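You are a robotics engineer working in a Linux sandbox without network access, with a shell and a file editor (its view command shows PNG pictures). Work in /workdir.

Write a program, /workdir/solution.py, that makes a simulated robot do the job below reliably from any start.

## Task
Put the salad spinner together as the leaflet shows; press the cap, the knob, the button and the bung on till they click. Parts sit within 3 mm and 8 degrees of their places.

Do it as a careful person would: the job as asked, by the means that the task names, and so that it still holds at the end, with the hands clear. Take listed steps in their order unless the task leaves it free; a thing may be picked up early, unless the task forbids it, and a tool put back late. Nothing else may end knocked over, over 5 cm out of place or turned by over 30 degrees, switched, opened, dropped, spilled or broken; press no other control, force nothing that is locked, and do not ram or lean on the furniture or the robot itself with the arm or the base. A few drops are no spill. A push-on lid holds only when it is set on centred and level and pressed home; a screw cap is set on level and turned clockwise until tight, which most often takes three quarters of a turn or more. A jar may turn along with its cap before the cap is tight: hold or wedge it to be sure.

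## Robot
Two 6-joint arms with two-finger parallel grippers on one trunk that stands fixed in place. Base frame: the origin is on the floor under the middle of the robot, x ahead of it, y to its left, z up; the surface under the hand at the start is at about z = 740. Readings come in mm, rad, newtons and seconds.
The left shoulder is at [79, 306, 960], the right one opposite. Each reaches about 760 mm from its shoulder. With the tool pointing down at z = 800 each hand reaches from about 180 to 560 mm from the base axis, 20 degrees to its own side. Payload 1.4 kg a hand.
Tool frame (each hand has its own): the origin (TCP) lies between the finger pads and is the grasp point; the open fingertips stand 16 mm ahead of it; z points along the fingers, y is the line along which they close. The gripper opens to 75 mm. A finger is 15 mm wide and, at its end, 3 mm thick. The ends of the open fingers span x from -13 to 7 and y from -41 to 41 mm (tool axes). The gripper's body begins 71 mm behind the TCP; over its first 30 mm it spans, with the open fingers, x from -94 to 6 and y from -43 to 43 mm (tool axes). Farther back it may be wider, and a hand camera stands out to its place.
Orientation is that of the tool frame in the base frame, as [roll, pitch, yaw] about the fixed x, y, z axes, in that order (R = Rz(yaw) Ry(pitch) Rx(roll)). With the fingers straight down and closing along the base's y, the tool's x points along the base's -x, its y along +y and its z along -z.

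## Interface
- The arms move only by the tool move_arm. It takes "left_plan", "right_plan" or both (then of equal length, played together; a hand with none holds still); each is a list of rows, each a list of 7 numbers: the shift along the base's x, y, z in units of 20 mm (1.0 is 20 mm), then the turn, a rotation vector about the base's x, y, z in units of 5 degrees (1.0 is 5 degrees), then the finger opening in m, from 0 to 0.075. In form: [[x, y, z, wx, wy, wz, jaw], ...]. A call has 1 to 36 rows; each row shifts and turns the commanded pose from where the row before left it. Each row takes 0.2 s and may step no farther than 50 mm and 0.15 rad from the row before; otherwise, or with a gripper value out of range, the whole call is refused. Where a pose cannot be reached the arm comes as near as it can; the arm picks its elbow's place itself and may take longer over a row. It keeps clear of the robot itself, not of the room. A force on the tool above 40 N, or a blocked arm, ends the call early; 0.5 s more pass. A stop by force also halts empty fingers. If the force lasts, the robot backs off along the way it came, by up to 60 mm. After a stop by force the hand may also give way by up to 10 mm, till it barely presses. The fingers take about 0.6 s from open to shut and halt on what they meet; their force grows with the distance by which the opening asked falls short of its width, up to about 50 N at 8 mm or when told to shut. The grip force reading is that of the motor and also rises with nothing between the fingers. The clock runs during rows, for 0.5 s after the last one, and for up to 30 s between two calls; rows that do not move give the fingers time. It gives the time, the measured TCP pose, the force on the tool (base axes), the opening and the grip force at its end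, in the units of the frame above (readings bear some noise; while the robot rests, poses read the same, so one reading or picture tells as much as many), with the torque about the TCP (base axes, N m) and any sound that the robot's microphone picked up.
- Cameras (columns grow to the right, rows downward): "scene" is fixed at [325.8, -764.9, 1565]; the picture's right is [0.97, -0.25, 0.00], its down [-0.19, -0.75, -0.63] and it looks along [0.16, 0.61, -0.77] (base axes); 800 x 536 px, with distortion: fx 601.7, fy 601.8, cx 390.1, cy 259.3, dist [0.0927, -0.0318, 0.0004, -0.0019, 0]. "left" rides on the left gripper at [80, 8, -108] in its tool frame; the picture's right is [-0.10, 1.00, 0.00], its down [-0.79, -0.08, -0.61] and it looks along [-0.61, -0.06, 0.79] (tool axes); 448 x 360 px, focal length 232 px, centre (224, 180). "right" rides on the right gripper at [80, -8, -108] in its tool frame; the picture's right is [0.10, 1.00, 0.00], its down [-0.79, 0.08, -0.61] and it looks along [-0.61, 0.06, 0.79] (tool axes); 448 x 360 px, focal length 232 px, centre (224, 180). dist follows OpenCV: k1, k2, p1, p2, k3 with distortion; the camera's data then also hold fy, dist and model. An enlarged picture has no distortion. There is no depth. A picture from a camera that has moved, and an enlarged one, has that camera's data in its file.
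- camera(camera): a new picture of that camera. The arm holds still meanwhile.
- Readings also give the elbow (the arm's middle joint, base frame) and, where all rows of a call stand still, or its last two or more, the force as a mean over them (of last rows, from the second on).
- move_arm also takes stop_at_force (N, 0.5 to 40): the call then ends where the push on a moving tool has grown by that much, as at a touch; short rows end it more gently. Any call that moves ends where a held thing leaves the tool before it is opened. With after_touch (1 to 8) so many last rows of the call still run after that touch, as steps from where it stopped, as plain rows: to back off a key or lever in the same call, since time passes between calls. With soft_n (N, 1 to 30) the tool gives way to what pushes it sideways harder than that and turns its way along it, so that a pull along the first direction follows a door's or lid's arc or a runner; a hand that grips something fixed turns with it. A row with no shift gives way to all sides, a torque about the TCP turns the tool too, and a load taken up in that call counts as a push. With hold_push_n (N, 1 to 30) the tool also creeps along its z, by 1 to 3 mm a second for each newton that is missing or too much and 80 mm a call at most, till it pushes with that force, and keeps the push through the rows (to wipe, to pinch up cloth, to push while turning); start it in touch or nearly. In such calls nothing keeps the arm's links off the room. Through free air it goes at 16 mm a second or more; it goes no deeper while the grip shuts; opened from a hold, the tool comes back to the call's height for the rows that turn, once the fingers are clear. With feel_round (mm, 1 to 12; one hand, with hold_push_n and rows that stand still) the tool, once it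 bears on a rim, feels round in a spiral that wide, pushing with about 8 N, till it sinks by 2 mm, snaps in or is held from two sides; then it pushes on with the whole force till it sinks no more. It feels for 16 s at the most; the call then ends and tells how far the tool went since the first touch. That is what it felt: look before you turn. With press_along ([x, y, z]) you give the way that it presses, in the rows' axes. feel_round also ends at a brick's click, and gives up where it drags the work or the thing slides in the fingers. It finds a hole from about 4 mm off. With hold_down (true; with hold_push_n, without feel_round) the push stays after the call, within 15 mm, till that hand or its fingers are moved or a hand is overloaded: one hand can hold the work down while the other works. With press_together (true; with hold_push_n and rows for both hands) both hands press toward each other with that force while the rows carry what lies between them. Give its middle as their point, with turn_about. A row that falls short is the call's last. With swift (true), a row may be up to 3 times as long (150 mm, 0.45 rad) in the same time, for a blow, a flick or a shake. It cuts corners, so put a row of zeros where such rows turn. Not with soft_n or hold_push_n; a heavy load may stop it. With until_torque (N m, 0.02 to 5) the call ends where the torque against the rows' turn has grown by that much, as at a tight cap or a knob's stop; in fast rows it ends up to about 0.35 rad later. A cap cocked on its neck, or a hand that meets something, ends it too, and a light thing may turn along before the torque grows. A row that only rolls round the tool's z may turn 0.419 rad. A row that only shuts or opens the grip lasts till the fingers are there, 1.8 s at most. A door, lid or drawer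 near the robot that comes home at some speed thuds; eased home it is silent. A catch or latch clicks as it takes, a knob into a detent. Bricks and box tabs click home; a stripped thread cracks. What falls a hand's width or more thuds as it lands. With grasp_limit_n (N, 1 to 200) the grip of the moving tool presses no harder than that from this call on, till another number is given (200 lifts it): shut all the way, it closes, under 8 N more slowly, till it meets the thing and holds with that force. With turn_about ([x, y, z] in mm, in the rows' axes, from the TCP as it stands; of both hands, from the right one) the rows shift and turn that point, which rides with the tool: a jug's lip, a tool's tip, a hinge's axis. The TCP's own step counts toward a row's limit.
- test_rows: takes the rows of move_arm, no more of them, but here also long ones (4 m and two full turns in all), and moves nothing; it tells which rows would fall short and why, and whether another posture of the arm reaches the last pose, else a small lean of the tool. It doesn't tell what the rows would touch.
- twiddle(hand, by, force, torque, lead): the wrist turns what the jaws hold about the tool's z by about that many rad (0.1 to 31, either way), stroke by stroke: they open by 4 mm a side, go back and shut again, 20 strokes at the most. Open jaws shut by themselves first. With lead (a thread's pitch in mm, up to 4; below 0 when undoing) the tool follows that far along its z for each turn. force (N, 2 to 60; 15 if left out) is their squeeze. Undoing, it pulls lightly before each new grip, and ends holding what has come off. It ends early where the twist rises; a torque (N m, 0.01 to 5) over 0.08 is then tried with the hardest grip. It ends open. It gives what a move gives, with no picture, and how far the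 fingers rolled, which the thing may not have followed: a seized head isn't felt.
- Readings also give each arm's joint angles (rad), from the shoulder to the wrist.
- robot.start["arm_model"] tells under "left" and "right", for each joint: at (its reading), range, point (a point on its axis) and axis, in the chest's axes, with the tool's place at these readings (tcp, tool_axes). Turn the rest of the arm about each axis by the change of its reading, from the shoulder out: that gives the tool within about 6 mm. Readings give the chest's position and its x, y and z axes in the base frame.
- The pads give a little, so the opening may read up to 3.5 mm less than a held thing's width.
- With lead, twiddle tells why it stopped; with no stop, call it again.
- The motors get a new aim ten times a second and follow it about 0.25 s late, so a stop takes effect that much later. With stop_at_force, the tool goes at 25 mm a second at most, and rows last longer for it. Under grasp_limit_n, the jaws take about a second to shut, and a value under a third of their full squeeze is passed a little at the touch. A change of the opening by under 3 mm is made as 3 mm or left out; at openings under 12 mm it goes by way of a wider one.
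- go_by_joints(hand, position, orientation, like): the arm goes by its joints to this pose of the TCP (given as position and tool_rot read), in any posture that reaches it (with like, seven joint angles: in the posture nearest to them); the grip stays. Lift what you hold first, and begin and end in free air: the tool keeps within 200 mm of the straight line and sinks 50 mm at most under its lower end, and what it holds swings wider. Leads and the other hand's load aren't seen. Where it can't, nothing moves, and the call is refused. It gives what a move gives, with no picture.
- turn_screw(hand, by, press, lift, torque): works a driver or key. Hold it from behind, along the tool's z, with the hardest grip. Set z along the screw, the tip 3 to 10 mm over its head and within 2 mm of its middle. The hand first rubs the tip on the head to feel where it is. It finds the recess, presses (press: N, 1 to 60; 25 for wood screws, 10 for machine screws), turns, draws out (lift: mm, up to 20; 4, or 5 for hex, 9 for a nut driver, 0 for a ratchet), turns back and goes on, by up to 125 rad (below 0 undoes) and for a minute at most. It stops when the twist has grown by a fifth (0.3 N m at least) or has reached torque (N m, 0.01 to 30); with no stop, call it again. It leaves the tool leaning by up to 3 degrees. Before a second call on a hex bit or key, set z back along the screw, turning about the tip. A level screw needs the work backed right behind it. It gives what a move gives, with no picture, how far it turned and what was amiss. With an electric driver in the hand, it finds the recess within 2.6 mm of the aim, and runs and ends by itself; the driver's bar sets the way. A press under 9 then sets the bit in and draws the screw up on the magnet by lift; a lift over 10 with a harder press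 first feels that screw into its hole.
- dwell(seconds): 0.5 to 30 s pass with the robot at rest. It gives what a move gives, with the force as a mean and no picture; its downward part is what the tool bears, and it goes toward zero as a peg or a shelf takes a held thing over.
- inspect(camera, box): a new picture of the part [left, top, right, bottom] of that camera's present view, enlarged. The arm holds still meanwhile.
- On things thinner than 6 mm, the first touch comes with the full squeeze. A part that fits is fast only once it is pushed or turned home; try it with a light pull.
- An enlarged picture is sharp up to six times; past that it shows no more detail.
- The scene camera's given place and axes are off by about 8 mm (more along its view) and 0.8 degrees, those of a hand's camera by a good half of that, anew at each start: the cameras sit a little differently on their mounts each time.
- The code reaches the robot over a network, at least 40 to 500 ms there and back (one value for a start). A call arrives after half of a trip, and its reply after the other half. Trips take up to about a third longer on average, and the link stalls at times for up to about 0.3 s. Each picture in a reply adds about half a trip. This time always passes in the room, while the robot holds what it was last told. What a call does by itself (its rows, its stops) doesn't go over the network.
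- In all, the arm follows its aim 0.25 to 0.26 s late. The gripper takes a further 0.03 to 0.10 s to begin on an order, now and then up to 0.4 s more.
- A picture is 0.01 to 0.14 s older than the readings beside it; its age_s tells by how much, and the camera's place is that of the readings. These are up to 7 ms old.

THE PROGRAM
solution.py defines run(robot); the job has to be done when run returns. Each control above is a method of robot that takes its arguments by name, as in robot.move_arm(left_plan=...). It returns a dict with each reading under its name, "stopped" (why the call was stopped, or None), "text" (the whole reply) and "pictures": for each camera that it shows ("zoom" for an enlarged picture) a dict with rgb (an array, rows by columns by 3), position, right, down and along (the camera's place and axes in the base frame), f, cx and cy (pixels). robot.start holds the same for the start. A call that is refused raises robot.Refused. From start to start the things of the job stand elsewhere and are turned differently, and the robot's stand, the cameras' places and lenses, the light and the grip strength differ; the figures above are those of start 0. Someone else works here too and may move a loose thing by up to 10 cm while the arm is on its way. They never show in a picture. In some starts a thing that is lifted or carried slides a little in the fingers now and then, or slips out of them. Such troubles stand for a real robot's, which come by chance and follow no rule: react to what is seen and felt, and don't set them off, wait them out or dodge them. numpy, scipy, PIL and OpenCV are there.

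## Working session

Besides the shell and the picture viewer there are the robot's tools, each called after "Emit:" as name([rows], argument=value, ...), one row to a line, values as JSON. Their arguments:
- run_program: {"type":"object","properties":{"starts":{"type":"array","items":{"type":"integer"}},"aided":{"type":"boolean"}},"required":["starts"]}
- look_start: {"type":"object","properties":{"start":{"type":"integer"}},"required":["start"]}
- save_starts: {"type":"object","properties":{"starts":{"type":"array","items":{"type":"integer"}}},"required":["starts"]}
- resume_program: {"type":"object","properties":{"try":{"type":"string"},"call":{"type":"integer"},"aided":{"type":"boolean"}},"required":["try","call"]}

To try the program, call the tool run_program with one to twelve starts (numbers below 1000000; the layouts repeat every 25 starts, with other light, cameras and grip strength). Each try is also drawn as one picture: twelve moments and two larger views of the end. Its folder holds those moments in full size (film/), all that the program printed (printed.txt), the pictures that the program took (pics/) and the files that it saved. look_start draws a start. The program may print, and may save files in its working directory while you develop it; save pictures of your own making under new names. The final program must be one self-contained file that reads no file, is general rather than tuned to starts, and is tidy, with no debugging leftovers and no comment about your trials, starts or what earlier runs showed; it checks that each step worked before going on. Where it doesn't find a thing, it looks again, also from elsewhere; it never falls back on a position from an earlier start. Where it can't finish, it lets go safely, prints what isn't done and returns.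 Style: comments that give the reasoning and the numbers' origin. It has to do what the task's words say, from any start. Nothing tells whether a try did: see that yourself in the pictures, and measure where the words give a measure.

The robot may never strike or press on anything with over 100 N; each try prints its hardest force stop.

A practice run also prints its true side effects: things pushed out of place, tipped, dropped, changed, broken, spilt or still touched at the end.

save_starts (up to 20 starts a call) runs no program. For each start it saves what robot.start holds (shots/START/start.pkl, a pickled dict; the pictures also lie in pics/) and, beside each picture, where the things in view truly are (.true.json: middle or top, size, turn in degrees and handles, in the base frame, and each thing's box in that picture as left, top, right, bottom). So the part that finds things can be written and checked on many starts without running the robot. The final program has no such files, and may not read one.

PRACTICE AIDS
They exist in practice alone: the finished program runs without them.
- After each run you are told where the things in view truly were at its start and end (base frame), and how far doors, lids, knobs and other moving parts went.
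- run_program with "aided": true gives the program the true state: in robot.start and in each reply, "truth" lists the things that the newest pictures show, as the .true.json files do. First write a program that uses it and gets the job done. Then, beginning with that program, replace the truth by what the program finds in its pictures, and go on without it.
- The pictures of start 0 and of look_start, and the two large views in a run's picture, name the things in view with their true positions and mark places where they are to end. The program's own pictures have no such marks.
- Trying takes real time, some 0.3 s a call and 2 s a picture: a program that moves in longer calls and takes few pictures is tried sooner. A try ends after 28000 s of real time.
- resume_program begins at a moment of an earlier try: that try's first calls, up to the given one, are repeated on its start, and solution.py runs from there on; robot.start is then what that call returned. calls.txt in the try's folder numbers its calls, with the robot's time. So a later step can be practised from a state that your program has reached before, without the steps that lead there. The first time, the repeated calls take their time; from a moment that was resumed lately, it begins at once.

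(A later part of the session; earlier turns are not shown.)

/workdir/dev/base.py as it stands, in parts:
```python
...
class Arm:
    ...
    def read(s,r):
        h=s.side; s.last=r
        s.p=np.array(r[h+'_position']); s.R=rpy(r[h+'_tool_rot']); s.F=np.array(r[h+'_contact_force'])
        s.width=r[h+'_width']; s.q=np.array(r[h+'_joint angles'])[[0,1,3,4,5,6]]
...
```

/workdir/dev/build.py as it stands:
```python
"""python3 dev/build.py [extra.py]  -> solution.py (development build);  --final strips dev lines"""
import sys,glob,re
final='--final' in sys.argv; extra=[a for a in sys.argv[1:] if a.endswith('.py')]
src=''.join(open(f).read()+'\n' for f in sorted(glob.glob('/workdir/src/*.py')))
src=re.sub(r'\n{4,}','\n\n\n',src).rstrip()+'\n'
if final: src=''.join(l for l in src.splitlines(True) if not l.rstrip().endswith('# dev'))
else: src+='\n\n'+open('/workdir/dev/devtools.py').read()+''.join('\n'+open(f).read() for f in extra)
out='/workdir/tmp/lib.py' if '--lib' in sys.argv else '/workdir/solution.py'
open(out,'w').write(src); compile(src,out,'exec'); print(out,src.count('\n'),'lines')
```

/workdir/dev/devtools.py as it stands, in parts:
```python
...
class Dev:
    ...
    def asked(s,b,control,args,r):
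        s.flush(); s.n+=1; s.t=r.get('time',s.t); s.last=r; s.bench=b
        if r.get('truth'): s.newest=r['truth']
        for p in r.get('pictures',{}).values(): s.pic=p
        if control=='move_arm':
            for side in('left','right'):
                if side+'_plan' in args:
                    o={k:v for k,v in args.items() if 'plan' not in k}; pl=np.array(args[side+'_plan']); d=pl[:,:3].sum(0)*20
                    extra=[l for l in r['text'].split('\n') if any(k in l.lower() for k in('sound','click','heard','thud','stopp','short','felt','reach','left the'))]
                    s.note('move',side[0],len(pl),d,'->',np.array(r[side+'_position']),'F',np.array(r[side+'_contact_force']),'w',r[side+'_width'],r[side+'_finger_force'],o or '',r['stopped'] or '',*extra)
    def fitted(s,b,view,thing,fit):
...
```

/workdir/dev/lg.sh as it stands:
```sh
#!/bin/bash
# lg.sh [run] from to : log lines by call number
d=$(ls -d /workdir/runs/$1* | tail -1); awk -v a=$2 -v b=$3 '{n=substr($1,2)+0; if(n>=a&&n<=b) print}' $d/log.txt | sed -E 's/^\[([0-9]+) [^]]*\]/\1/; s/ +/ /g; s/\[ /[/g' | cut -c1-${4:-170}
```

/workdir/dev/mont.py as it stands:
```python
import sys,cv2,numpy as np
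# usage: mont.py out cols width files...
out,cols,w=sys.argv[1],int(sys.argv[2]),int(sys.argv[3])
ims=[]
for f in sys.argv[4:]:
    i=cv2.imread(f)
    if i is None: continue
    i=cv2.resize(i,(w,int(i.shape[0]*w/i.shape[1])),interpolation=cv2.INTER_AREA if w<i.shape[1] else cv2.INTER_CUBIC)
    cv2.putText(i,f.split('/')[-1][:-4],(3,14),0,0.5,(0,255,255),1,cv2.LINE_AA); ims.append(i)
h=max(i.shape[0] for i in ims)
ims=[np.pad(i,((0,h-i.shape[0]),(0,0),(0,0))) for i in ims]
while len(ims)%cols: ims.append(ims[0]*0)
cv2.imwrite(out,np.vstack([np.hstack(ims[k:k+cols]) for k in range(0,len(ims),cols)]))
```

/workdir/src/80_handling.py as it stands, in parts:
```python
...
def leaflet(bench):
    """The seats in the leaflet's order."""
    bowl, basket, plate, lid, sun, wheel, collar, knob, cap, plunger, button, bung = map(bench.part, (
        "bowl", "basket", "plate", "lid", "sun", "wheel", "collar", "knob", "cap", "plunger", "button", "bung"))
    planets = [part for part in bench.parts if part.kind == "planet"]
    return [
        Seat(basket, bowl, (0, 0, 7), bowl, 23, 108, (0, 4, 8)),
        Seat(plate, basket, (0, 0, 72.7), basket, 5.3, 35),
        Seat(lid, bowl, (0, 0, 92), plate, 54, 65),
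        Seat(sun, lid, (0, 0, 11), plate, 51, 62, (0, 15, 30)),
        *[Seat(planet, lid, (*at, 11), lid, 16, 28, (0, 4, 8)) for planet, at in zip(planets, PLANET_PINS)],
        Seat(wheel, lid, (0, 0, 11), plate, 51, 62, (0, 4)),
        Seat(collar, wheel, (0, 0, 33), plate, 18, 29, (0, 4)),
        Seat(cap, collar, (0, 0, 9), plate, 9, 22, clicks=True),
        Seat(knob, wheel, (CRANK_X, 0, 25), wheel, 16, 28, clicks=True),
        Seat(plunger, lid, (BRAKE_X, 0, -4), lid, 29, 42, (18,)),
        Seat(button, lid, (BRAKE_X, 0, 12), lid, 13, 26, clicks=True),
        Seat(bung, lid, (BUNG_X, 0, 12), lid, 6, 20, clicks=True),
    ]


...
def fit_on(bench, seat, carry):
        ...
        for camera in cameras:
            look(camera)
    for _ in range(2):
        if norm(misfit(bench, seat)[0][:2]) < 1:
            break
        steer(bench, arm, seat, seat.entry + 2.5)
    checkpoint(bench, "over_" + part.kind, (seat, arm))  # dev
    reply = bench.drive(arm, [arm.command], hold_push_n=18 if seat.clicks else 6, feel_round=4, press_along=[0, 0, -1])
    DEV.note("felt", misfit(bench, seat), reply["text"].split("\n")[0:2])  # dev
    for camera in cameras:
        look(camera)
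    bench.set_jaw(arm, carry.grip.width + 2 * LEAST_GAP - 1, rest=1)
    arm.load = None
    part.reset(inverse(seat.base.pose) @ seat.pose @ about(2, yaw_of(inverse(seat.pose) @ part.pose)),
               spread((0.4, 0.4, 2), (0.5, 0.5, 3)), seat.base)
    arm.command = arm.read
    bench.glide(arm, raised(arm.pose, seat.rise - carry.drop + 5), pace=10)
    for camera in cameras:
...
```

View /workdir/tmp/m.png

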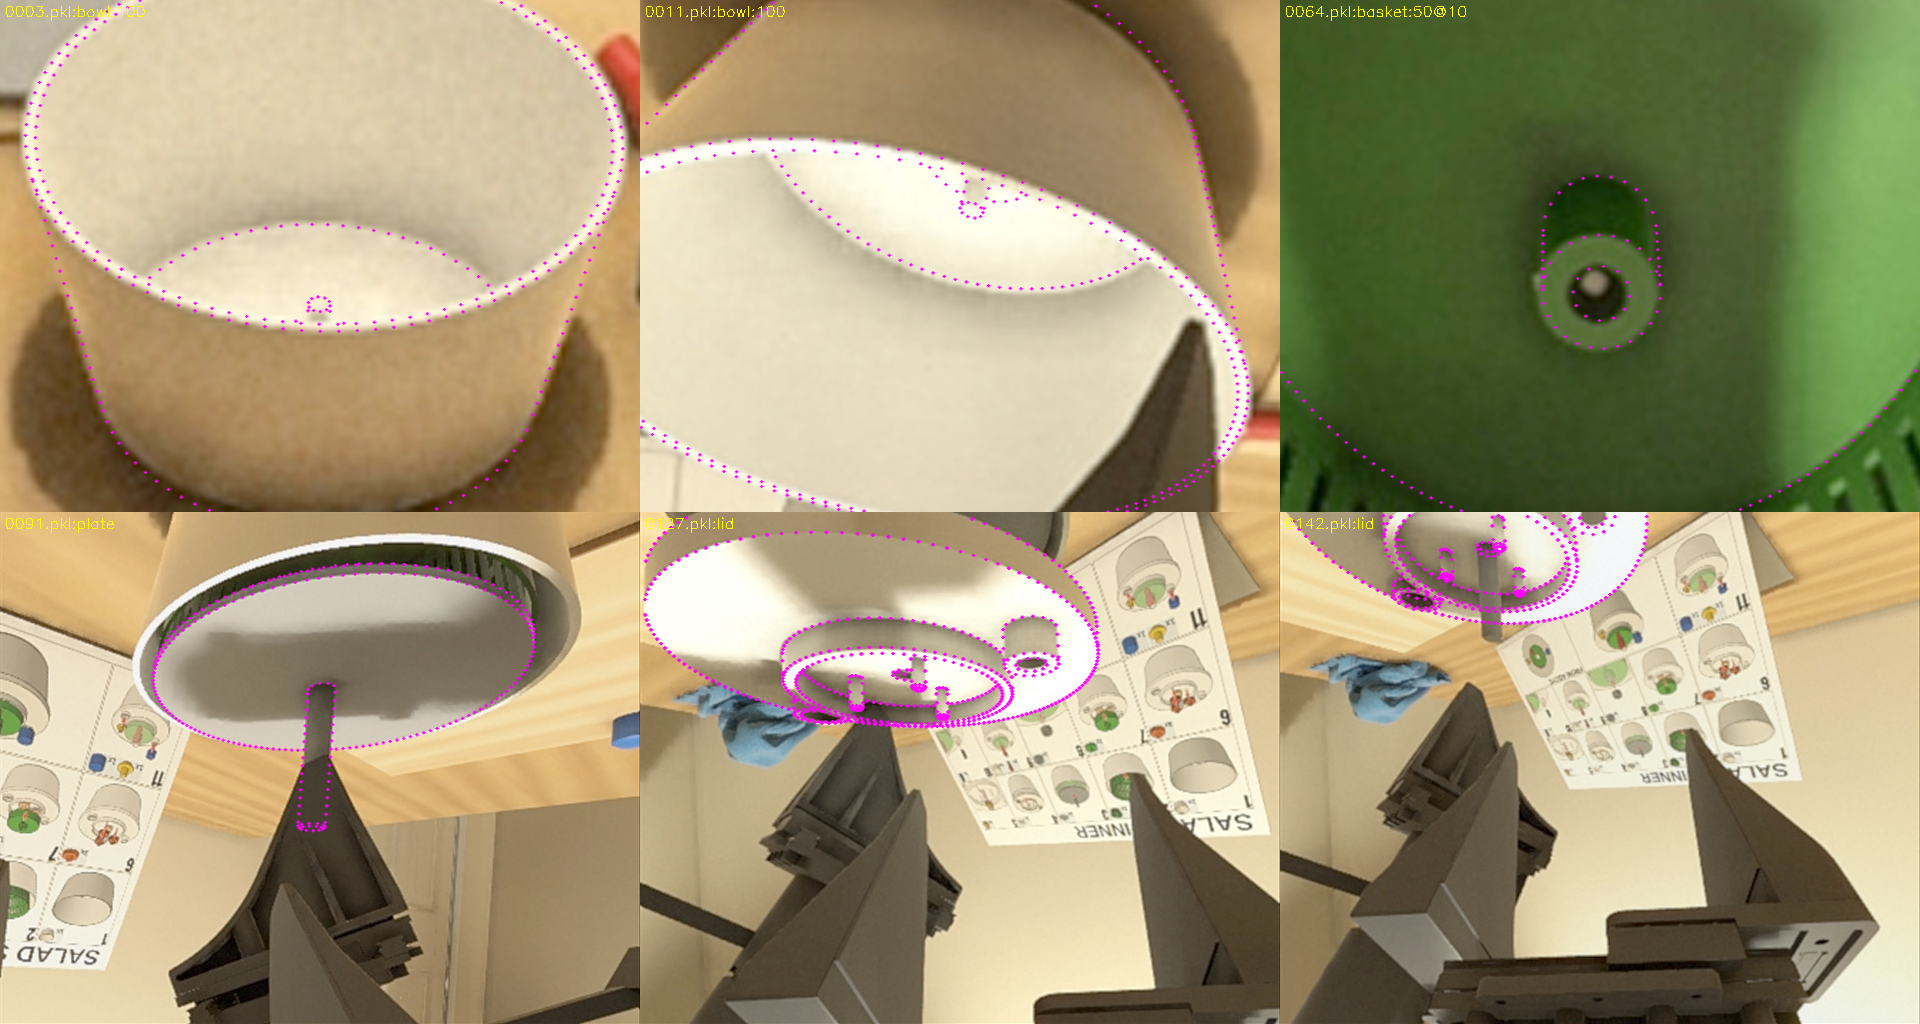

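```bash
cd /workdir; python3 - <<'EOF'
s=open('src/80_handling.py').read()
s=s.replace("(0, 0, 7), bowl, 23, 108","(0, 0, 12), bowl, 18, 103").replace("(0, 0, 72.7)","(0, 0, 73)").replace("(0, 0, 92), plate, 54, 65","(0, 0, 92.5), plate, 58.5, 70")
s=s.replace("(0, 0, 11), plate, 51, 62","(0, 0, 11), plate, 55.5, 66").replace("(0, 0, 33), plate, 18, 29","(0, 0, 33), plate, 22.5, 33").replace("(0, 0, 9), plate, 9, 22","(0, 0, 9), plate, 13.5, 25")
s=s.replace(''', reply["text"].split("\\n")[0:2])''',')')
open('src/80_handling.py','w').write(s)
s=open('dev/devtools.py').read()
s=s.replace("""extra=[l for l in r['text'].split('\\n') if any(k in l.lower() for k in('sound','click','heard','thud','stopp','short','felt','reach','left the'))]""","""extra=[l for l in r['text'].split('\\n') if not l.startswith(('time','left_','right_','chest')) and l!=r['stopped'] and 'truth' not in l[:20] and 'pics/' not in l]+[f'{k}={v}' for k,v in r.items() if not k.startswith(('time','left_','right_','chest','text','pictures','truth','stopped'))]""")
open('dev/devtools.py','w').write(s)
EOF
sed -i "s|^RESUME=.*|RESUME='013*/ck/0104_lid.pkl'; STOP=None|" dev/exp2.py; python3 dev/build.py dev/exp2.py; ls runs/013_start1/ck; tail -2 runs/013_start1/calls.txt
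```

```text
/workdir/solution.py 1424 lines
0027_basket.pkl
0057_over_basket.pkl
0066_plate.pkl
0095_over_plate.pkl
0104_lid.pkl
0133_over_lid.pkl
141 236.4 s inspect
142 236.9 s camera
```

Emit:
resume_program(try="013_start1", call=104, aided=true)

```text
start 1: the program crashed; ended at 618 s after 253 calls; force stops 0; side effects: none; picture: runs/014_start1/film.png
truly, at the start (base frame, mm): spinner bowl middle [508.0, 40.0, 790.0], turned -90.0 degrees; spinner basket middle [586.0, 380.0, 787.0], turned -90.0 degrees; drive plate middle [430.0, 256.0, 785.0], turned -90.0 degrees; spinner lid middle [570.0, -283.0, 761.0], turned -90.0 degrees; small gear middle [617.0, -115.0, 757.0], turned 20.0 degrees; planet gear middle [573.0, -128.0, 757.0], turned -90.0 degrees; planet gear middle [498.0, -118.0, 757.0], turned -8.0 degrees; planet gear middle [428.0, -91.0, 757.0], turned 43.0 degrees; crank wheel middle [386.0, -325.0, 768.0], turned 119.0 degrees; spacer collar middle [433.0, -208.0, 752.0], turned -90.0 degrees; brake plunger middle [623.0, 69.0, 751.0], turned 112.0 degrees; centre cap middle [373.0, -142.0, 755.0], turned -52.0 degrees; crank knob middle [638.0, 160.0, 754.0], turned -140.0 degrees; brake button middle [453.0, 428.0, 759.0], turned -90.0 degrees; bung middle [367.0, 460.0, 759.0], turned -176.0 degrees; gear board middle [508.0, -238.0, 744.0], turned -90.0 degrees
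truly, at the end (base frame, mm): spinner bowl middle [508.0, 42.0, 790.0], turned -92.0 degrees; drive plate middle [508.0, 42.0, 862.0], turned -109.0 degrees; spinner lid middle [509.0, 42.0, 846.0], turned -97.0 degrees; small gear middle [509.0, 41.0, 853.0], turned 40.0 degrees; planet gear middle [547.0, 38.0, 859.0], turned -96.0 degrees; planet gear middle [499.0, 66.0, 853.0], turned -49.0 degrees; planet gear middle [493.0, 22.0, 853.0], turned 36.0 degrees; crank wheel middle [509.0, 42.0, 880.0], turned -143.0 degrees; spacer collar middle [459.0, -215.0, 752.0], turned -74.0 degrees; brake plunger middle [623.0, 69.0, 751.0], turned 112.0 degrees; centre cap middle [373.0, -142.0, 755.0], turned -52.0 degrees; crank knob middle [638.0, 160.0, 754.0], turned -140.0 degrees; brake button middle [453.0, 428.0, 759.0], turned -90.0 degrees; gear board middle [508.0, -238.0, 744.0], turned -90.0 degrees; checked napkin middle [437.0, -521.0, 765.0], its own corners [[418.0, -581.0, 741.0], [520.0, -510.0, 742.0], [496.0, -581.0, 787.0], [344.0, -535.0, 741.0]], 17% lying open; spinner leaflet middle [824.0, -37.0, 873.0], turned -80.0 degrees
Traceback (most recent call last):
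  File "solution.py", line 1421, in run
    fit_on(b,seat,c)
    ~~~~~~^^^^^^^^^^
  File "solution.py", line 1267, in fit_on
    bench.travel(arm, raised(goal, seat.rise))
    ~~~~~~~~~~~~^^^^^^^^^^^^^^^^^^^^^^^^^^^^^^
  File "solution.py", line 1062, in travel
    raise Trouble(f"the {arm.side} arm was stopped on its way: {reply['stopped']}")
<run_path>.Trouble: the right arm was stopped on its way: stopped in row 10 (right hand): the held thing left the tool; the commanded pose is now the measured one
```

```bash
cd /workdir; dev/lg.sh 014 128 260 330 | grep -v ' fit .* ok' | sed -E "s/np.float64//g; s/\{'hold_push_n.*-1\]\}/FEEL/; s/the commanded pose is now the measured one//" | awk '!/ move . [0-9]+ .*w [0-9.]+ [0-9.]+ *$/' | cut -c1-260
```

```text
128 seen at [-0.52 -0.12 66.01] slant 0.4 doubt 0.30
129 fit left plate not visible
129 seen at [-0.74 -0.13 65.81] slant 0.4 doubt 0.28
130 move r 2 [-0.18 -0.74 -4.81] -> [527.1 -14.8 919.2] F [2.1 1.6 -0.5] w 4.6 56.9 right joints allow a turn about the tool's z of: [1.92, -0.873] right joints allow a turn about the tool's z of=[1.92, -0.873]
130 steer 61.0: at [-0.55 0.83 62.52] slant 0.5 doubt 0.40 lag [5.29 2.43 2.79 0.78 -1.32 -0.39]
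131 seen at [-1.14 1.17 62.85] slant 0.6 doubt 0.31
132 seen at [-1.13 1.03 63.08] slant 0.6 doubt 0.28
133 fit left plate not visible
133 seen at [-1.17 1.03 63.05] slant 0.6 doubt 0.28
134 move r 1 [-1.4 -0.71 -2.04] -> [525.2 -15.4 913.9] F [4.8 2.7 -0.3] w 4.6 56.7 right joints allow a turn about the tool's z of: [1.92, -0.873] right joints allow a turn about the tool's z of=[1.92, -0.873]
134 steer 61.0: at [1.12 -0.47 57.17] slant 0.2 doubt 0.38 lag [5.79 2.33 6.05 0.97 -1.67 -0.48]
135 move r 2 [0.87 0.86 3.82] -> [528.6 -13.4 919.2] F [-1.8 -1.2 -3.2] w 4.6 57.1 right joints allow a turn about the tool's z of: [1.92, -0.873] right joints allow a turn about the tool's z of=[1.92, -0.873]
135 steer 61.0: at [-2.41 1.95 62.88] slant 1.0 doubt 0.49 lag [3.26 1.19 4.57 0.5 -0.87 -0.34]
136 move r 1 [0. 0. 0.] -> [523.7 -10.1 856.2] F [-0.9 -1.1 2.5] w 4.6 56.8 FEEL stopped in row 1 (right hand): it sank and bears again, or is held from two sides;  right joints allow a turn about the tool's z of: [1.92, -0.873] t
136 felt (array([-3.84, -2.03, 0.21]), (0.05064492577087725), (0.8349696167235642))
137 fit right px1.3 bowl m0.48 n59 s2.2 BAD d [-0.08 1.22 0.76] [-0. -0.01 0.03]
137 fit right px1.4 lid m0.33 n613 s0.1 BAD d [-0.04 0.04 0. ] [-0.06 0.01 0.01]
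137 fit right px1.4 lid m0.33 n613 s0.1 BAD d [-0.04 0.04 0. ] [-0.06 0.01 0.01]
137 seen at [-2.5 0.71 0.99] slant 3.0 doubt 0.71
138 fit scene plate not visible
138 fit scene px2.3 lid m0.27 n712 s0.9 BAD d [-0.12 0.28 0.23] [-0.04 -0.01 -0. ]
138 fit scene px2.3 lid m0.27 n712 s0.9 BAD d [-0.12 0.28 0.23] [-0.04 -0.01 -0. ]
138 seen at [-2.5 0.7 0.99] slant 3.0 doubt 0.71
139 fit left bowl not visible
139 fit left px0.9 lid m0.29 n331 s0.4 BAD d [-0.43 -0.32 -0.06] [-0.03 0.03 0.03]
139 fit left px0.9 lid m0.29 n331 s0.4 BAD d [-0.43 -0.32 -0.06] [-0.03 0.03 0.03]
139 seen at [-2.46 0.69 0.98] slant 3.0 doubt 0.71
140 move r 2 [0. 0. 0.] -> [522.9 -10.2 855.7] F [3. 0.3 1.8] w 12.5 0.0 right joints allow a turn about the tool's z of: [1.92, -0.873] right joints allow a turn about the tool's z of=[1.92, -0.873]
141 move r 10 [0. 0. 75.] -> [526. -8.3 927.2] F [-1.4 -0.4 -1.7] w 12.5 0.0 right joints allow a turn about the tool's z of: [1.92, -0.698] right joints allow a turn about the tool's z of=[1.92, -0.698]
142 fit right bowl not visible
142 seen at [-0.23 -0.23 0.82] slant 0.1 doubt 0.38
143 fit scene px2.3 lid m0.39 n1131 s6.6 BAD d [-0.52 0.17 1.02] [0.13 0.11 0.03]
143 fit scene px2.3 lid m0.39 n1131 s6.6 BAD d [-0.52 0.17 1.02] [0.13 0.11 0.03]
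143 seen at [-0.28 -0.18 0.79] slant 0.1 doubt 0.38
144 fit left bowl not visible
144 seen at [-0.53 -0.23 0.82] slant 0.1 doubt 0.26
144 seated lid [0.2 1.6 0.82 -0.1 -0.14 -0.77]
144 truth [([509.0, 42.0, 846.0], 0, [833.0, 860.0])] [([508.0, 40.0, 790.0], 0, [740.0, 840.0])]
144 ===== sun right lean 40.000000000000014 w 18 drop 0.0 cost 0.8411991808964268
145 move l 20 [-290.39 423.35 5.69] -> [196.3 538.1 1004.3] F [1. 1.9 0.9] w 74.7 0.1 left joints allow a turn about the tool's z of: [2.094, -2.094] left joints allow a turn about the tool's z of=[2.094, -2.094]
146 move r 9 [93.87 -106.72 -136.18] -> [615.9 -116.3 797.5] F [0.1 0.3 1.1] w 35.5 0.1 right joints allow a turn about the tool's z of: [2.094, -1.92] right joints allow a turn about the tool's z of=[2.094, -1.92]
150 move r 2 [-5.79 -2.41 -18.25] -> [606.9 -120.7 777.5] F [-0.5 0.3 1.2] w 35.5 0.0 right joints allow a turn about the tool's z of: [2.094, -1.92] right joints allow a turn about the tool's z of=[2.094, -1.92]
152 move r 2 [1.63 -0.99 -6.47] -> [609.8 -120.7 770. ] F [-4.2 -0.2 0.4] w 35.5 0.0 right joints allow a turn about the tool's z of: [2.094, -1.92] right joints allow a turn about the tool's z of=[2.094, -1.92]
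153 move r 1 [1.25 -0.19 -0.33] -> [611.5 -120.3 770.9] F [-1.5 -0.3 1.5] w 35.5 0.0 right joints allow a turn about the tool's z of: [2.094, -1.92] right joints allow a turn about the tool's z of=[2.094, -1.92]
154 move r 1 [-0.34 -0.69 -1.26] -> [611.3 -120.3 769.1] F [-1.7 -1. 1.1] w 35.5 0.0 right joints allow a turn about the tool's z of: [2.094, -1.92] right joints allow a turn about the tool's z of=[2.094, -1.92]
155 move r 1 [-0.17 -0.63 0.56] -> [611.6 -120.6 769.3] F [1.7 0.3 0.4] w 35.5 0.1 right joints allow a turn about the tool's z of: [2.094, -1.92] right joints allow a turn about the tool's z of=[2.094, -1.92]
155 at grasp, off [-0.41 -0.45 0.34 -0.06 0. -0.2 ]
156 move r 2 [0. 0. 0.] -> [611.6 -120.8 769.2] F [1. 0. 0.2] w 17.7 56.9 right joints allow a turn about the tool's z of: [2.094, -1.92] right joints allow a turn about the tool's z of=[2.094, -1.92]
157 move r 3 [0. 0. 22.] -> [613.1 -120.6 787.5] F [0.5 1. -1.4] w 17.7 57.1 right joints allow a turn about the tool's z of: [2.094, -1.92] right joints allow a turn about the tool's z of=[2.094, -1.92]
158 in hand [0.15 -0.44 -0.14 0.38 0.04 -0.32]
159 move r 16 [-104.33 153.35 141.46] -> [505.3 31.2 928.1] F [3.9 2.8 0.6] w 17.7 56.9 right joints allow a turn about the tool's z of: [1.92, -2.094] right joints allow a turn about the tool's z of=[1.92, -2.094]
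160 fit right basket not visible
160 fit right bowl not visible
161 seen at [3.11 -2.93 61.45] slant 0.9 doubt 0.75
162 fit scene px3.6 lid m0.23 n994 s1.8 BAD d [-0.22 0.1 0.3 ] [0.07 -0.05 0.03]
162 seen at [3.23 -3. 61.51] slant 0.9 doubt 0.41
163 move r 1 [3.65 1.63 -0.14] -> [509.6 33.1 932.5] F [-3.7 -2.3 -1.5] w 17.7 57.5 right joints allow a turn about the tool's z of: [1.92, -2.094] right joints allow a turn about the tool's z of=[1.92, -2.094]
163 steer 61.5: at [-0.62 -0.69 65.61] slant 0.2 doubt 0.41 lag [3.07 0.06 -0.41 0.37 -0.77 -0.66]
164 move l 20 [242.83 -358.3 -40.03] -> [435. 179.9 961.9] F [0.1 -0.3 0.9] w 74.7 0.1 left joints allow a turn about the tool's z of: [1.92, -2.269] left joints allow a turn about the tool's z of=[1.92, -2.269]
165 fit left basket not visible
166 move r 2 [-0.29 -1.37 -6.12] -> [508.8 30.9 922.9] F [3.5 2.2 0.7] w 17.7 56.8 right joints allow a turn about the tool's z of: [1.92, -2.094] right joints allow a turn about the tool's z of=[1.92, -2.094]
166 steer 59.5: at [1.5 -0.67 56.05] slant 0.4 doubt 0.53 lag [3.58 0.89 3.07 0.55 -0.99 -0.56]
167 seen at [1.38 0.63 57. ] slant 0.2 doubt 0.37
168 fit scene px3.6 lid m0.20 n1036 s0.7 BAD d [-0.12 0.06 0.17] [0.06 -0.04 0.03]
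168 seen at [1.06 0.93 56.85] slant 0.2 doubt 0.26
169 seen at [0.46 1.07 56.61] slant 0.1 doubt 0.18
170 move r 1 [-0.82 0.81 1.39] -> [509. 32.6 924. ] F [-0.7 -1.6 -1.7] w 17.7 57.1 right joints allow a turn about the tool's z of: [1.92, -2.094] right joints allow a turn about the tool's z of=[1.92, -2.094]
170 steer 58.0: at [0.17 1.2 56.76] slant 0.1 doubt 0.30 lag [2.55 0. 3.36 0.34 -0.72 -0.72]
171 seen at [-0.33 1.73 57.98] slant 0.1 doubt 0.23
172 fit scene px3.6 lid m0.20 n1019 s0.6 BAD d [-0.12 0.05 0.15] [0.05 -0.04 0.01]
172 seen at [-0.29 1.66 58.01] slant 0.1 doubt 0.22
173 seen at [-0.49 1.72 58.02] slant 0.1 doubt 0.19
174 move r 1 [-1.78 0.16 -0.02] -> [508.3 32.9 924.5] F [4.6 2.2 1.3] w 17.7 57.0 right joints allow a turn about the tool's z of: [1.92, -2.094] right joints allow a turn about the tool's z of=[1.92, -2.094]
174 steer 58.0: at [0.31 0.9 57.49] slant 0.1 doubt 0.20 lag [1.48 -0.13 2.85 0.31 -0.67 -0.66]
175 move r 1 [0. 0. 0.] -> [503.1 33.7 863.6] F [-1.6 -3. 4.7] w 17.7 56.8 FEEL right joints allow a turn about the tool's z of: [1.92, -2.269] the right tool went since the first touch: [-2.9, -0.6, -0.5] right joints allow a turn about the tool's z of=[1.92,
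175 felt (array([-1.03, -2.57, -1.98]), (0.07967341836995784), (0.7670787750289833))
176 seen at [0.82 -0.24 0.81] slant 4.7 doubt 0.35
177 fit scene px3.6 lid m0.27 n1023 s0.6 BAD d [-0.06 0.1 0.13] [0. -0.04 -0.03]
177 fit scene plate not visible
177 seen at [0.92 -0.31 0.82] slant 4.7 doubt 0.20
178 fit left plate not visible
178 fit left px4.7 sun m0.46 n56 s9.3 BAD d [0.79 0.62 0. ] [-0.09 0.19 0.06]
178 seen at [0.91 -0.31 0.8 ] slant 4.8 doubt 0.20
179 move r 2 [0. 0. 0.] -> [498. 31.7 859. ] F [0. -1.4 2.7] w 25.8 0.2 right joints allow a turn about the tool's z of: [1.92, -2.269] right joints allow a turn about the tool's z of=[1.92, -2.269]
180 move r 10 [0. 0. 71.] -> [490.3 29.9 917.4] F [-0.5 0.7 -2.1] w 25.6 0.0 right joints allow a turn about the tool's z of: [1.92, -2.269] right joints allow a turn about the tool's z of=[1.92, -2.269]
181 seen at [-0.01 -0.44 -0.23] slant 0.2 doubt 0.40
182 fit scene px3.6 lid m0.17 n1257 s0.0 BAD d [-0.02 -0.01 -0.02] [-0.02 0.01 -0. ]
182 fit scene px3.7 plate m0.18 n76 s0.0 BAD d [0.04 -0. 0. ] [0. 0.01 -0.02]
182 seen at [0.58 -1.05 0.31] slant 0.3 doubt 0.24
183 fit left px4.6 lid m0.26 n499 s2.3 BAD d [-0.36 -0.27 -0.11] [-0.05 0.08 0.01]
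183 seen at [0.32 -1.01 0.2 ] slant 0.3 doubt 0.16
183 seated sun [0.83 -1.21 0.2 0.2 -0.21 119.23]
183 truth [([507.0, 40.0, 853.0], 0, [844.0, 863.0])] [([508.0, 40.0, 790.0], 0, [740.0, 840.0])]
183 ===== planet right lean 40.000000000000014 w 14 drop 0.0 cost 1.6059305064007394
184 move l 19 [-242.85 358.09 39.36] -> [193. 536.1 1005.2] F [0.6 1. 1.1] w 74.7 0.0 left joints allow a turn about the tool's z of: [2.094, -2.094] left joints allow a turn about the tool's z of=[2.094, -2.094]
185 move r 12 [73.31 -160.53 -135.05] -> [558.8 -133.4 786.9] F [0.3 0.3 0.5] w 31.7 0.1 right joints allow a turn about the tool's z of: [1.92, -2.094] right joints allow a turn about the tool's z of=[1.92, -2.094]
187 fit right px5.9 planet m0.06 n182 s2.2 BAD d [3.52 2.51 0.61] [0.01 -0.02 0.03]
187 trouble the planet is not where it was
188 move r 20 [-370.56 -379.63 209.09] -> [192.6 -512.6 995.4] F [1.5 -1.6 0. ] w 31.7 0.0 right joints allow a turn about the tool's z of: [2.094, -2.094] right joints allow a turn about the tool's z of=[2.094, -2.094]
189 ===== planet left lean 40.000000000000014 w 14 drop 0.0 cost 1.4788880613553212
190 move l 31 [288.62 -713.17 -198.53] -> [481.8 -174. 808.2] F [-1.1 0.9 1.1] w 31.7 0.0 left joints allow a turn about the tool's z of: [2.269, -1.92] left joints allow a turn about the tool's z of=[2.269, -1.92]
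191 fit left px0.9 wheel m0.80 n40 s33.3 BAD d [0.88 -2.81 7.14] [-0.71 -0.06 0.08]
194 move l 1 [2.1 -7.08 -4.51] -> [483.7 -180. 800.6] F [1.7 -1.5 1.4] w 31.7 0.1 left joints allow a turn about the tool's z of: [2.269, -1.92] left joints allow a turn about the tool's z of=[2.269, -1.92]
195 fit left px7.0 planet m0.35 n214 s5.1 BAD d [-1.04 -0.74 0.21] [-0.03 0. -0.05]
196 move l 1 [0.79 -1.7 -0.85] -> [484.9 -183.3 801.3] F [0. 0.6 1.8] w 31.7 0.1 left joints allow a turn about the tool's z of: [2.269, -1.92] left joints allow a turn about the tool's z of=[2.269, -1.92]
197 move l 2 [-1.26 2.15 -7.26] -> [485.9 -182.6 795.3] F [2.8 -3. 2.3] w 31.7 0.0 left joints allow a turn about the tool's z of: [2.269, -1.92] left joints allow a turn about the tool's z of=[2.269, -1.92]
198 move l 1 [-1.63 2.09 -1.22] -> [485.9 -182.6 797.8] F [-3.4 4.1 1.4] w 31.7 0.2 left joints allow a turn about the tool's z of: [2.269, -1.92] left joints allow a turn about the tool's z of=[2.269, -1.92]
199 move l 2 [-1.69 2.05 -3.83] -> [484.8 -180.9 794.7] F [2.2 -2.1 4. ] w 31.7 0.1 left joints allow a turn about the tool's z of: [2.269, -1.92] left joints allow a turn about the tool's z of=[2.269, -1.92]
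199 at grasp, off [-0.39 0.47 -0.9 0.18 0.36 0.12]
200 move l 2 [0. 0. 0.] -> [485.8 -181.5 794.9] F [-2.3 3. 2. ] w 12.7 56.5 left joints allow a turn about the tool's z of: [2.269, -1.92] left joints allow a turn about the tool's z of=[2.269, -1.92]
201 move l 3 [0. 0. 22.] -> [482.1 -178.4 807.8] F [1.3 -1. -1.3] w 12.7 56.9 left joints allow a turn about the tool's z of: [2.269, -1.92] left joints allow a turn about the tool's z of=[2.269, -1.92]
202 in hand [0.16 0.18 -1.41 0.4 1.35 -0.35]
203 move l 15 [39.93 206.08 98.74] -> [522.8 26.2 911. ] F [2.3 -1.6 2.1] w 12.7 56.9 left joints allow a turn about the tool's z of: [2.618, -1.571] left joints allow a turn about the tool's z of=[2.618, -1.571]
204 fit left px1.8 plate m0.34 n57 s2.5 BAD d [-0.07 1.37 -0.71] [0.09 0. 0.03]
204 fit left basket not visible
204 fit left bowl not visible
205 seen at [6.12 -1.9 26.99] slant 2.3 doubt 0.87
206 fit scene px3.6 lid m0.21 n1131 s0.0 BAD d [-0.02 0.01 -0.01] [-0.02 -0. -0.01]
206 seen at [6.23 -0.53 26.56] slant 2.0 doubt 0.19
207 move l 1 [0.02 5.53 -4.76] -> [518.7 32.1 901.5] F [2.6 -2.3 1.4] w 12.7 57.0 left joints allow a turn about the tool's z of: [2.618, -1.571] left joints allow a turn about the tool's z of=[2.618, -1.571]
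207 steer 22.0: at [-1.56 -4.58 17.24] slant 1.5 doubt 0.46 lag [6.75 1.93 7.28 0.99 -1.88 -0.88]
208 move r 24 [351.75 410.23 -82.68] -> [540.2 -102.4 915.9] F [0.5 0.3 1.7] w 75.0 0.1 right joints allow a turn about the tool's z of: [2.793, -1.396] right joints allow a turn about the tool's z of=[2.793, -1.396]
209 fit right plate not visible
209 fit right basket not visible
209 fit right px0.7 bowl m0.26 n55 s0.4 BAD d [0.44 -0.14 0.05] [-0.01 -0.06 0.01]
210 move l 2 [3.32 -2.42 2.43] -> [521.2 31.6 903.5] F [-0.3 0.2 -0.7] w 12.7 57.6 left joints allow a turn about the tool's z of: [2.618, -1.571] left joints allow a turn about the tool's z of=[2.618, -1.571]
210 steer 20.0: at [-1.54 -1.39 19.19] slant 0.7 doubt 0.54 lag [7.57 0.01 7.71 0.48 -2.22 -0.79]
211 seen at [-2.24 0.01 19.91] slant 0.9 doubt 0.33
212 fit scene px3.6 lid m0.22 n341 s0.0 BAD d [-0.01 -0.01 -0.01] [0. -0.02 -0. ]
212 fit scene planet not visible
212 seen at [-2.24 0.01 19.91] slant 0.9 doubt 0.33
213 fit right px4.7 lid m0.43 n461 s2.4 BAD d [-0.42 0.81 0.15] [0.04 0.07 -0.02]
213 seen at [-2.24 0.64 19.7 ] slant 1.1 doubt 0.28
214 move l 1 [-1.04 -1.85 -1.31] -> [521.6 31. 902. ] F [3.7 -3.3 1.1] w 12.7 56.4 left joints allow a turn about the tool's z of: [2.618, -1.571] left joints allow a turn about the tool's z of=[2.618, -1.571]
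214 steer 18.5: at [-1.97 0.47 17.49] slant 0.5 doubt 0.38 lag [6.13 -1.25 7.9 0.03 -1.94 -0.8 ]
215 fit left px5.0 planet m0.48 n36 s0.2 BAD d [-0.1 -0.01 0.03] [-0.24 0.14 0.03]
215 seen at [-1.84 0.53 17.18] slant 0.5 doubt 0.29
216 fit scene px3.6 lid m0.20 n332 s0.0 BAD d [-0.04 -0.01 -0.01] [0.01 -0.02 -0. ]
216 fit scene planet not visible
216 seen at [-1.84 0.53 17.18] slant 0.5 doubt 0.29
217 fit right px4.7 lid m0.28 n467 s6.6 BAD d [-0.61 0.61 0.6 ] [0.02 0.16 0.1 ]
217 seen at [-1.82 0.66 17.13] slant 0.4 doubt 0.28
218 move l 1 [-0.7 -1.81 1.38] -> [521.8 28.5 903.5] F [-0.7 0.5 -0.6] w 12.7 57.0 left joints allow a turn about the tool's z of: [2.618, -1.571] left joints allow a turn about the tool's z of=[2.618, -1.571]
218 steer 18.5: at [0.32 0.96 18.42] slant 0.4 doubt 0.40 lag [5.23 -0.55 7.77 0.21 -1.65 -0.65]
219 move l 1 [-0.95 0.34 0.09] -> [521.5 28. 904. ] F [-0.6 0.5 -1.4] w 12.7 56.6 left joints allow a turn about the tool's z of: [2.618, -1.571] left joints allow a turn about the tool's z of=[2.618, -1.571]
219 steer 18.5: at [0.66 0.77 18.96] slant 0.4 doubt 0.41 lag [4.58 0.29 7.36 0.29 -1.64 -0.56]
220 move l 1 [0. 0. 0.] -> [521.4 27.7 899.3] F [0.2 -1.9 8.7] w 12.7 56.7 FEEL left joints allow a turn about the tool's z of: [2.618, -1.571] the left tool went since the first touch: [-0.9, -0.3, -0.7] left joints allow a turn about the tool's z of=[2.618, 
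220 felt (array([1.97, 3.36, 14.4 ]), (0.08998360578102019), (0.6741357897040612))
221 seen at [0.82 3.45 16.73] slant 5.4 doubt 0.28
222 fit scene px3.6 lid m0.49 n325 s2.0 BAD d [0.37 0.09 -0.02] [0.03 0.06 -0. ]
222 fit scene planet not visible
222 seen at [0.82 3.45 16.73] slant 5.4 doubt 0.28
223 fit right px4.7 lid m0.45 n412 s6.0 BAD d [0.41 0.64 0.7 ] [-0.01 0.01 -0.15]
223 seen at [0.82 3.42 16.73] slant 5.4 doubt 0.27
224 move l 2 [0. 0. 0.] -> [517.5 28. 896.1] F [-0.7 0.6 7.7] w 21.7 7.8 left joints allow a turn about the tool's z of: [2.618, -1.571] left joints allow a turn about the tool's z of=[2.618, -1.571]
225 move l 6 [0. 0. 33.] -> [510. 29.6 915.3] F [1. -0.5 -2.3] w 20.3 0.0 left joints allow a turn about the tool's z of: [2.618, -1.571] left joints allow a turn about the tool's z of=[2.618, -1.571]
226 fit left px5.3 lid m0.27 n403 s4.0 BAD d [1.09 0.18 0.5 ] [-0.01 -0.09 0.05]
226 seen at [0.35 0.06 1.43] slant 0.0 doubt 0.38
227 fit scene px3.6 lid m0.47 n355 s2.2 BAD d [0.38 0.05 -0.04] [0.04 0.08 0. ]
227 fit scene planet not visible
227 seen at [0.35 0.06 1.43] slant 0.0 doubt 0.38
228 fit right px4.7 lid m0.36 n486 s7.0 BAD d [0.34 0.51 0.76] [0.04 -0.02 -0.16]
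228 fit right px4.7 planet m0.26 n132 s0.1 BAD d [0.11 -0.07 -0.09] [0.01 -0.03 -0.01]
228 seen at [0.35 0.06 1.43] slant 0.0 doubt 0.38
228 seated planet [0.35 0.06 1.43 0.03 -0.01 40.71]
228 truth [([550.0, 37.0, 860.0], 73, [838.0, 883.0]), ([498.0, -118.0, 757.0], 0, [748.0, 767.0]), ([428.0, -91.0, 757.0], 0, [748.0, 767.0])] [([509.0, 40.0, 790.0], 0, [740.0, 840.0])]
228 ===== planet left lean 40.000000000000014 w 14 drop 0.0 cost 0.871682863043368
229 move r 23 [-351.55 -410.34 83.09] -> [191.5 -509.3 996.4] F [1.5 -2.8 2.7] w 75.0 0.1 right joints allow a turn about the tool's z of: [2.094, -2.094] right joints allow a turn about the tool's z of=[2.094, -2.094]
230 move l 12 [-31.08 -159.89 -116.53] -> [477.5 -129.1 804.2] F [0.5 -0.8 1.7] w 32.3 0.1 left joints allow a turn about the tool's z of: [2.793, -1.396] left joints allow a turn about the tool's z of=[2.793, -1.396]
233 fit scene px3.8 planet m0.40 n72 s3.6 BAD d [-2.06 -0.16 0. ] [-0.01 -0.01 -0.01]
234 move l 1 [8.91 -3.99 -4.21] -> [481. -129.9 791.3] F [1.5 -2.5 -0.3] w 32.3 0.0 left joints allow a turn about the tool's z of: [2.618, -1.396] left joints allow a turn about the tool's z of=[2.618, -1.396]
236 move l 1 [3.07 0.06 2.02] -> [486.6 -133.5 796.7] F [-0.2 -0.2 -0.2] w 32.3 0.1 left joints allow a turn about the tool's z of: [2.618, -1.396] left joints allow a turn about the tool's z of=[2.618, -1.396]
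237 move l 1 [0.59 0.47 -3.86] -> [488. -133.9 795.9] F [-2. 3.5 0.8] w 32.3 0.1 left joints allow a turn about the tool's z of: [2.618, -1.396] left joints allow a turn about the tool's z of=[2.618, -1.396]
238 move l 1 [-0.86 0.96 -3.21] -> [486.8 -134.3 792.6] F [-2.9 4.7 1.1] w 32.3 0.1 left joints allow a turn about the tool's z of: [2.618, -1.396] left joints allow a turn about the tool's z of=[2.618, -1.396]
239 move l 1 [-0.61 0.54 -0.04] -> [488.5 -135.9 794.7] F [-3.4 4.6 0.6] w 32.3 0.0 left joints allow a turn about the tool's z of: [2.618, -1.396] left joints allow a turn about the tool's z of=[2.618, -1.396]
239 at grasp, off [-2.68 1.88 -2.07 0.37 0.62 -0.09]
240 move l 2 [0. 0. 0.] -> [488.5 -135.7 794.4] F [0.7 -2. 3.1] w 12.7 57.2 left joints allow a turn about the tool's z of: [2.618, -1.396] left joints allow a turn about the tool's z of=[2.618, -1.396]
241 move l 3 [0. 0. 22.] -> [489.3 -133.4 809.3] F [0.8 0.3 -1.4] w 12.7 57.4 left joints allow a turn about the tool's z of: [2.618, -1.396] left joints allow a turn about the tool's z of=[2.618, -1.396]
242 in hand [5.34 -0.12 -0.93 0.15 0.87 -0.13]
243 move l 17 [-4.62 190.61 92.84] -> [480.2 60.2 905.4] F [-0.2 -0.3 1.1] w 12.7 57.2 left joints allow a turn about the tool's z of: [1.92, -2.269] left joints allow a turn about the tool's z of=[1.92, -2.269]
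244 fit left basket not visible
245 fit left px4.0 lid m0.39 n772 s0.2 BAD d [-0.03 -0. 0.09] [0.04 0.05 0. ]
245 seen at [-4.57 -13.92 18.3 ] slant 3.7 doubt 0.65
246 fit scene px3.6 lid m0.45 n1059 s2.2 BAD d [0.37 0.09 -0.01] [0.02 -0.02 -0. ]
246 seen at [-4.24 -13.43 18.12] slant 3.8 doubt 0.26
247 move l 2 [12.34 -2.82 3.69] -> [493.5 57.6 908.4] F [-2. 1. 0.6] w 12.7 57.1 left joints allow a turn about the tool's z of: [1.92, -2.269] left joints allow a turn about the tool's z of=[1.92, -2.269]
247 steer 22.0: at [-0.08 0.65 20.36] slant 0.5 doubt 0.65 lag [11.72 -3.65 13.41 -3.36 -1.97 -0.84]
248 move r 24 [235.7 458.04 -73.89] -> [426.8 -54.4 922.3] F [-0.4 0.4 0.7] w 75.0 0.1 right joints allow a turn about the tool's z of: [2.618, -1.396] right joints allow a turn about the tool's z of=[2.618, -1.396]
249 fit right basket not visible
250 move l 1 [-1.18 0.8 -0.53] -> [493. 57.5 907.3] F [0.9 -0.5 0.7] w 12.7 56.8 left joints allow a turn about the tool's z of: [1.92, -2.269] left joints allow a turn about the tool's z of=[1.92, -2.269]
250 steer 20.0: at [0.23 0.04 19.32] slant 0.2 doubt 0.66 lag [11.04 -2.75 13.97 -3.12 -2.11 -0.66]
251 fit left px4.1 lid m0.37 n714 s1.7 BAD d [0.05 -0.15 0.72] [-0.04 -0.08 0. ]
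251 seen at [0.17 -0.13 19.31] slant 0.2 doubt 0.66
252 fit scene px3.6 lid m0.40 n798 s1.0 BAD d [0.22 0.12 0.04] [0.01 -0.03 -0.02]
252 fit scene px3.6 planet m0.45 n24 s1.0 BAD d [0.58 -0.08 -0.05] [0.02 0.18 0.02]
252 seen at [0.17 -0.13 19.31] slant 0.2 doubt 0.66
253 fit right px4.9 planet m0.49 n62 s8.7 BAD d [-1.54 0.43 0.15] [-0.1 -0.12 -0.01]
253 seen at [0.17 -0.13 19.31] slant 0.1 doubt 0.66
254 move l 1 [0.13 0.16 -0.81] -> [492.9 57.6 907.1] F [1.7 -0.8 -1.7] w 12.7 56.6 left joints allow a turn about the tool's z of: [1.92, -2.269] left joints allow a turn about the tool's z of=[1.92, -2.269]
254 steer 18.5: at [0.15 -0.18 19.14] slant 0.2 doubt 0.66 lag [11.28 -2.69 13.36 -3.16 -2.22 -0.67]
255 fit left px4.1 lid m0.38 n716 s1.9 BAD d [0.06 -0.31 0.74] [-0.04 -0.09 0.02]
255 seen at [0.11 -0.3 19.18] slant 0.2 doubt 0.66
256 fit scene px3.6 lid m0.40 n800 s1.0 BAD d [0.21 0.12 0.03] [0.01 -0.02 -0.04]
256 fit scene px3.6 planet m0.46 n20 s2.5 BAD d [-0.92 0.07 0. ] [0.01 -0.05 -0.03]
256 seen at [0.11 -0.3 19.18] slant 0.2 doubt 0.66
257 fit right px5.0 lid m0.48 n414 s0.2 BAD d [0.13 0.14 -0.04] [0.01 0.02 0.01]
257 fit right px4.9 planet m0.44 n62 s6.6 BAD d [-1.47 0.35 -0.03] [-0.05 -0.04 0. ]
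257 seen at [0.11 -0.3 19.18] slant 0.2 doubt 0.66
258 move l 1 [0. 0. 0.] -> [493.9 58.3 887.4] F [3. -0.7 6.2] w 12.7 57.2 FEEL left joints allow a turn about the tool's z of: [1.92, -2.269] the left tool went since the first touch: [-0.5, 2.3, 0.0] left joints allow a turn about the tool's z of=[1.92, -2.26
258 felt (array([1.42, 2.97, -0.85]), (0.07404891881601423), (0.7382825994395535))
259 fit left px4.3 lid m0.34 n615 s0.6 BAD d [-0.07 0.12 0.09] [-0.17 0.09 -0.01]
259 seen at [1.49 2.97 -0.92] slant 4.0 doubt 0.74
260 fit scene px3.6 lid m0.26 n916 s0.5 BAD d [0.14 0.05 0.05] [0.01 -0.04 0.03]
260 seen at [2.52 2.49 -2.09] slant 3.9 doubt 0.60
```

View /workdir/runs/014_start1/film.png

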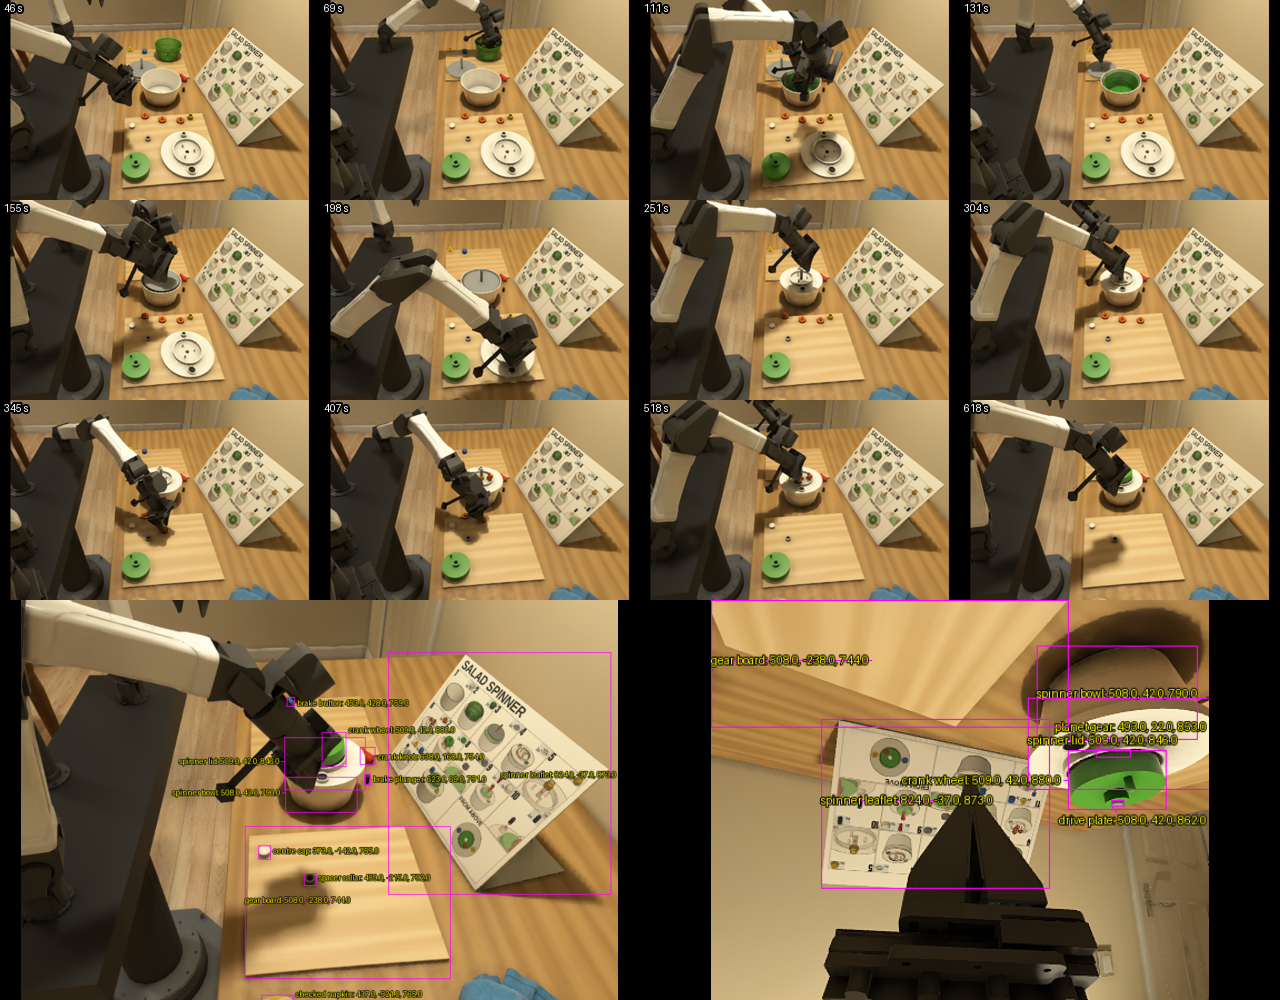

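```bash
cd /workdir/runs/014_start1/v; python3 /workdir/dev/mont.py /workdir/tmp/m.png 3 640 0167r.jpg 0168s.jpg 0169l.jpg 0195l.jpg 0211l.jpg 0213r.jpg 0233s.jpg 0245l.jpg 0253r.jpg
```

```text
(no output)
```

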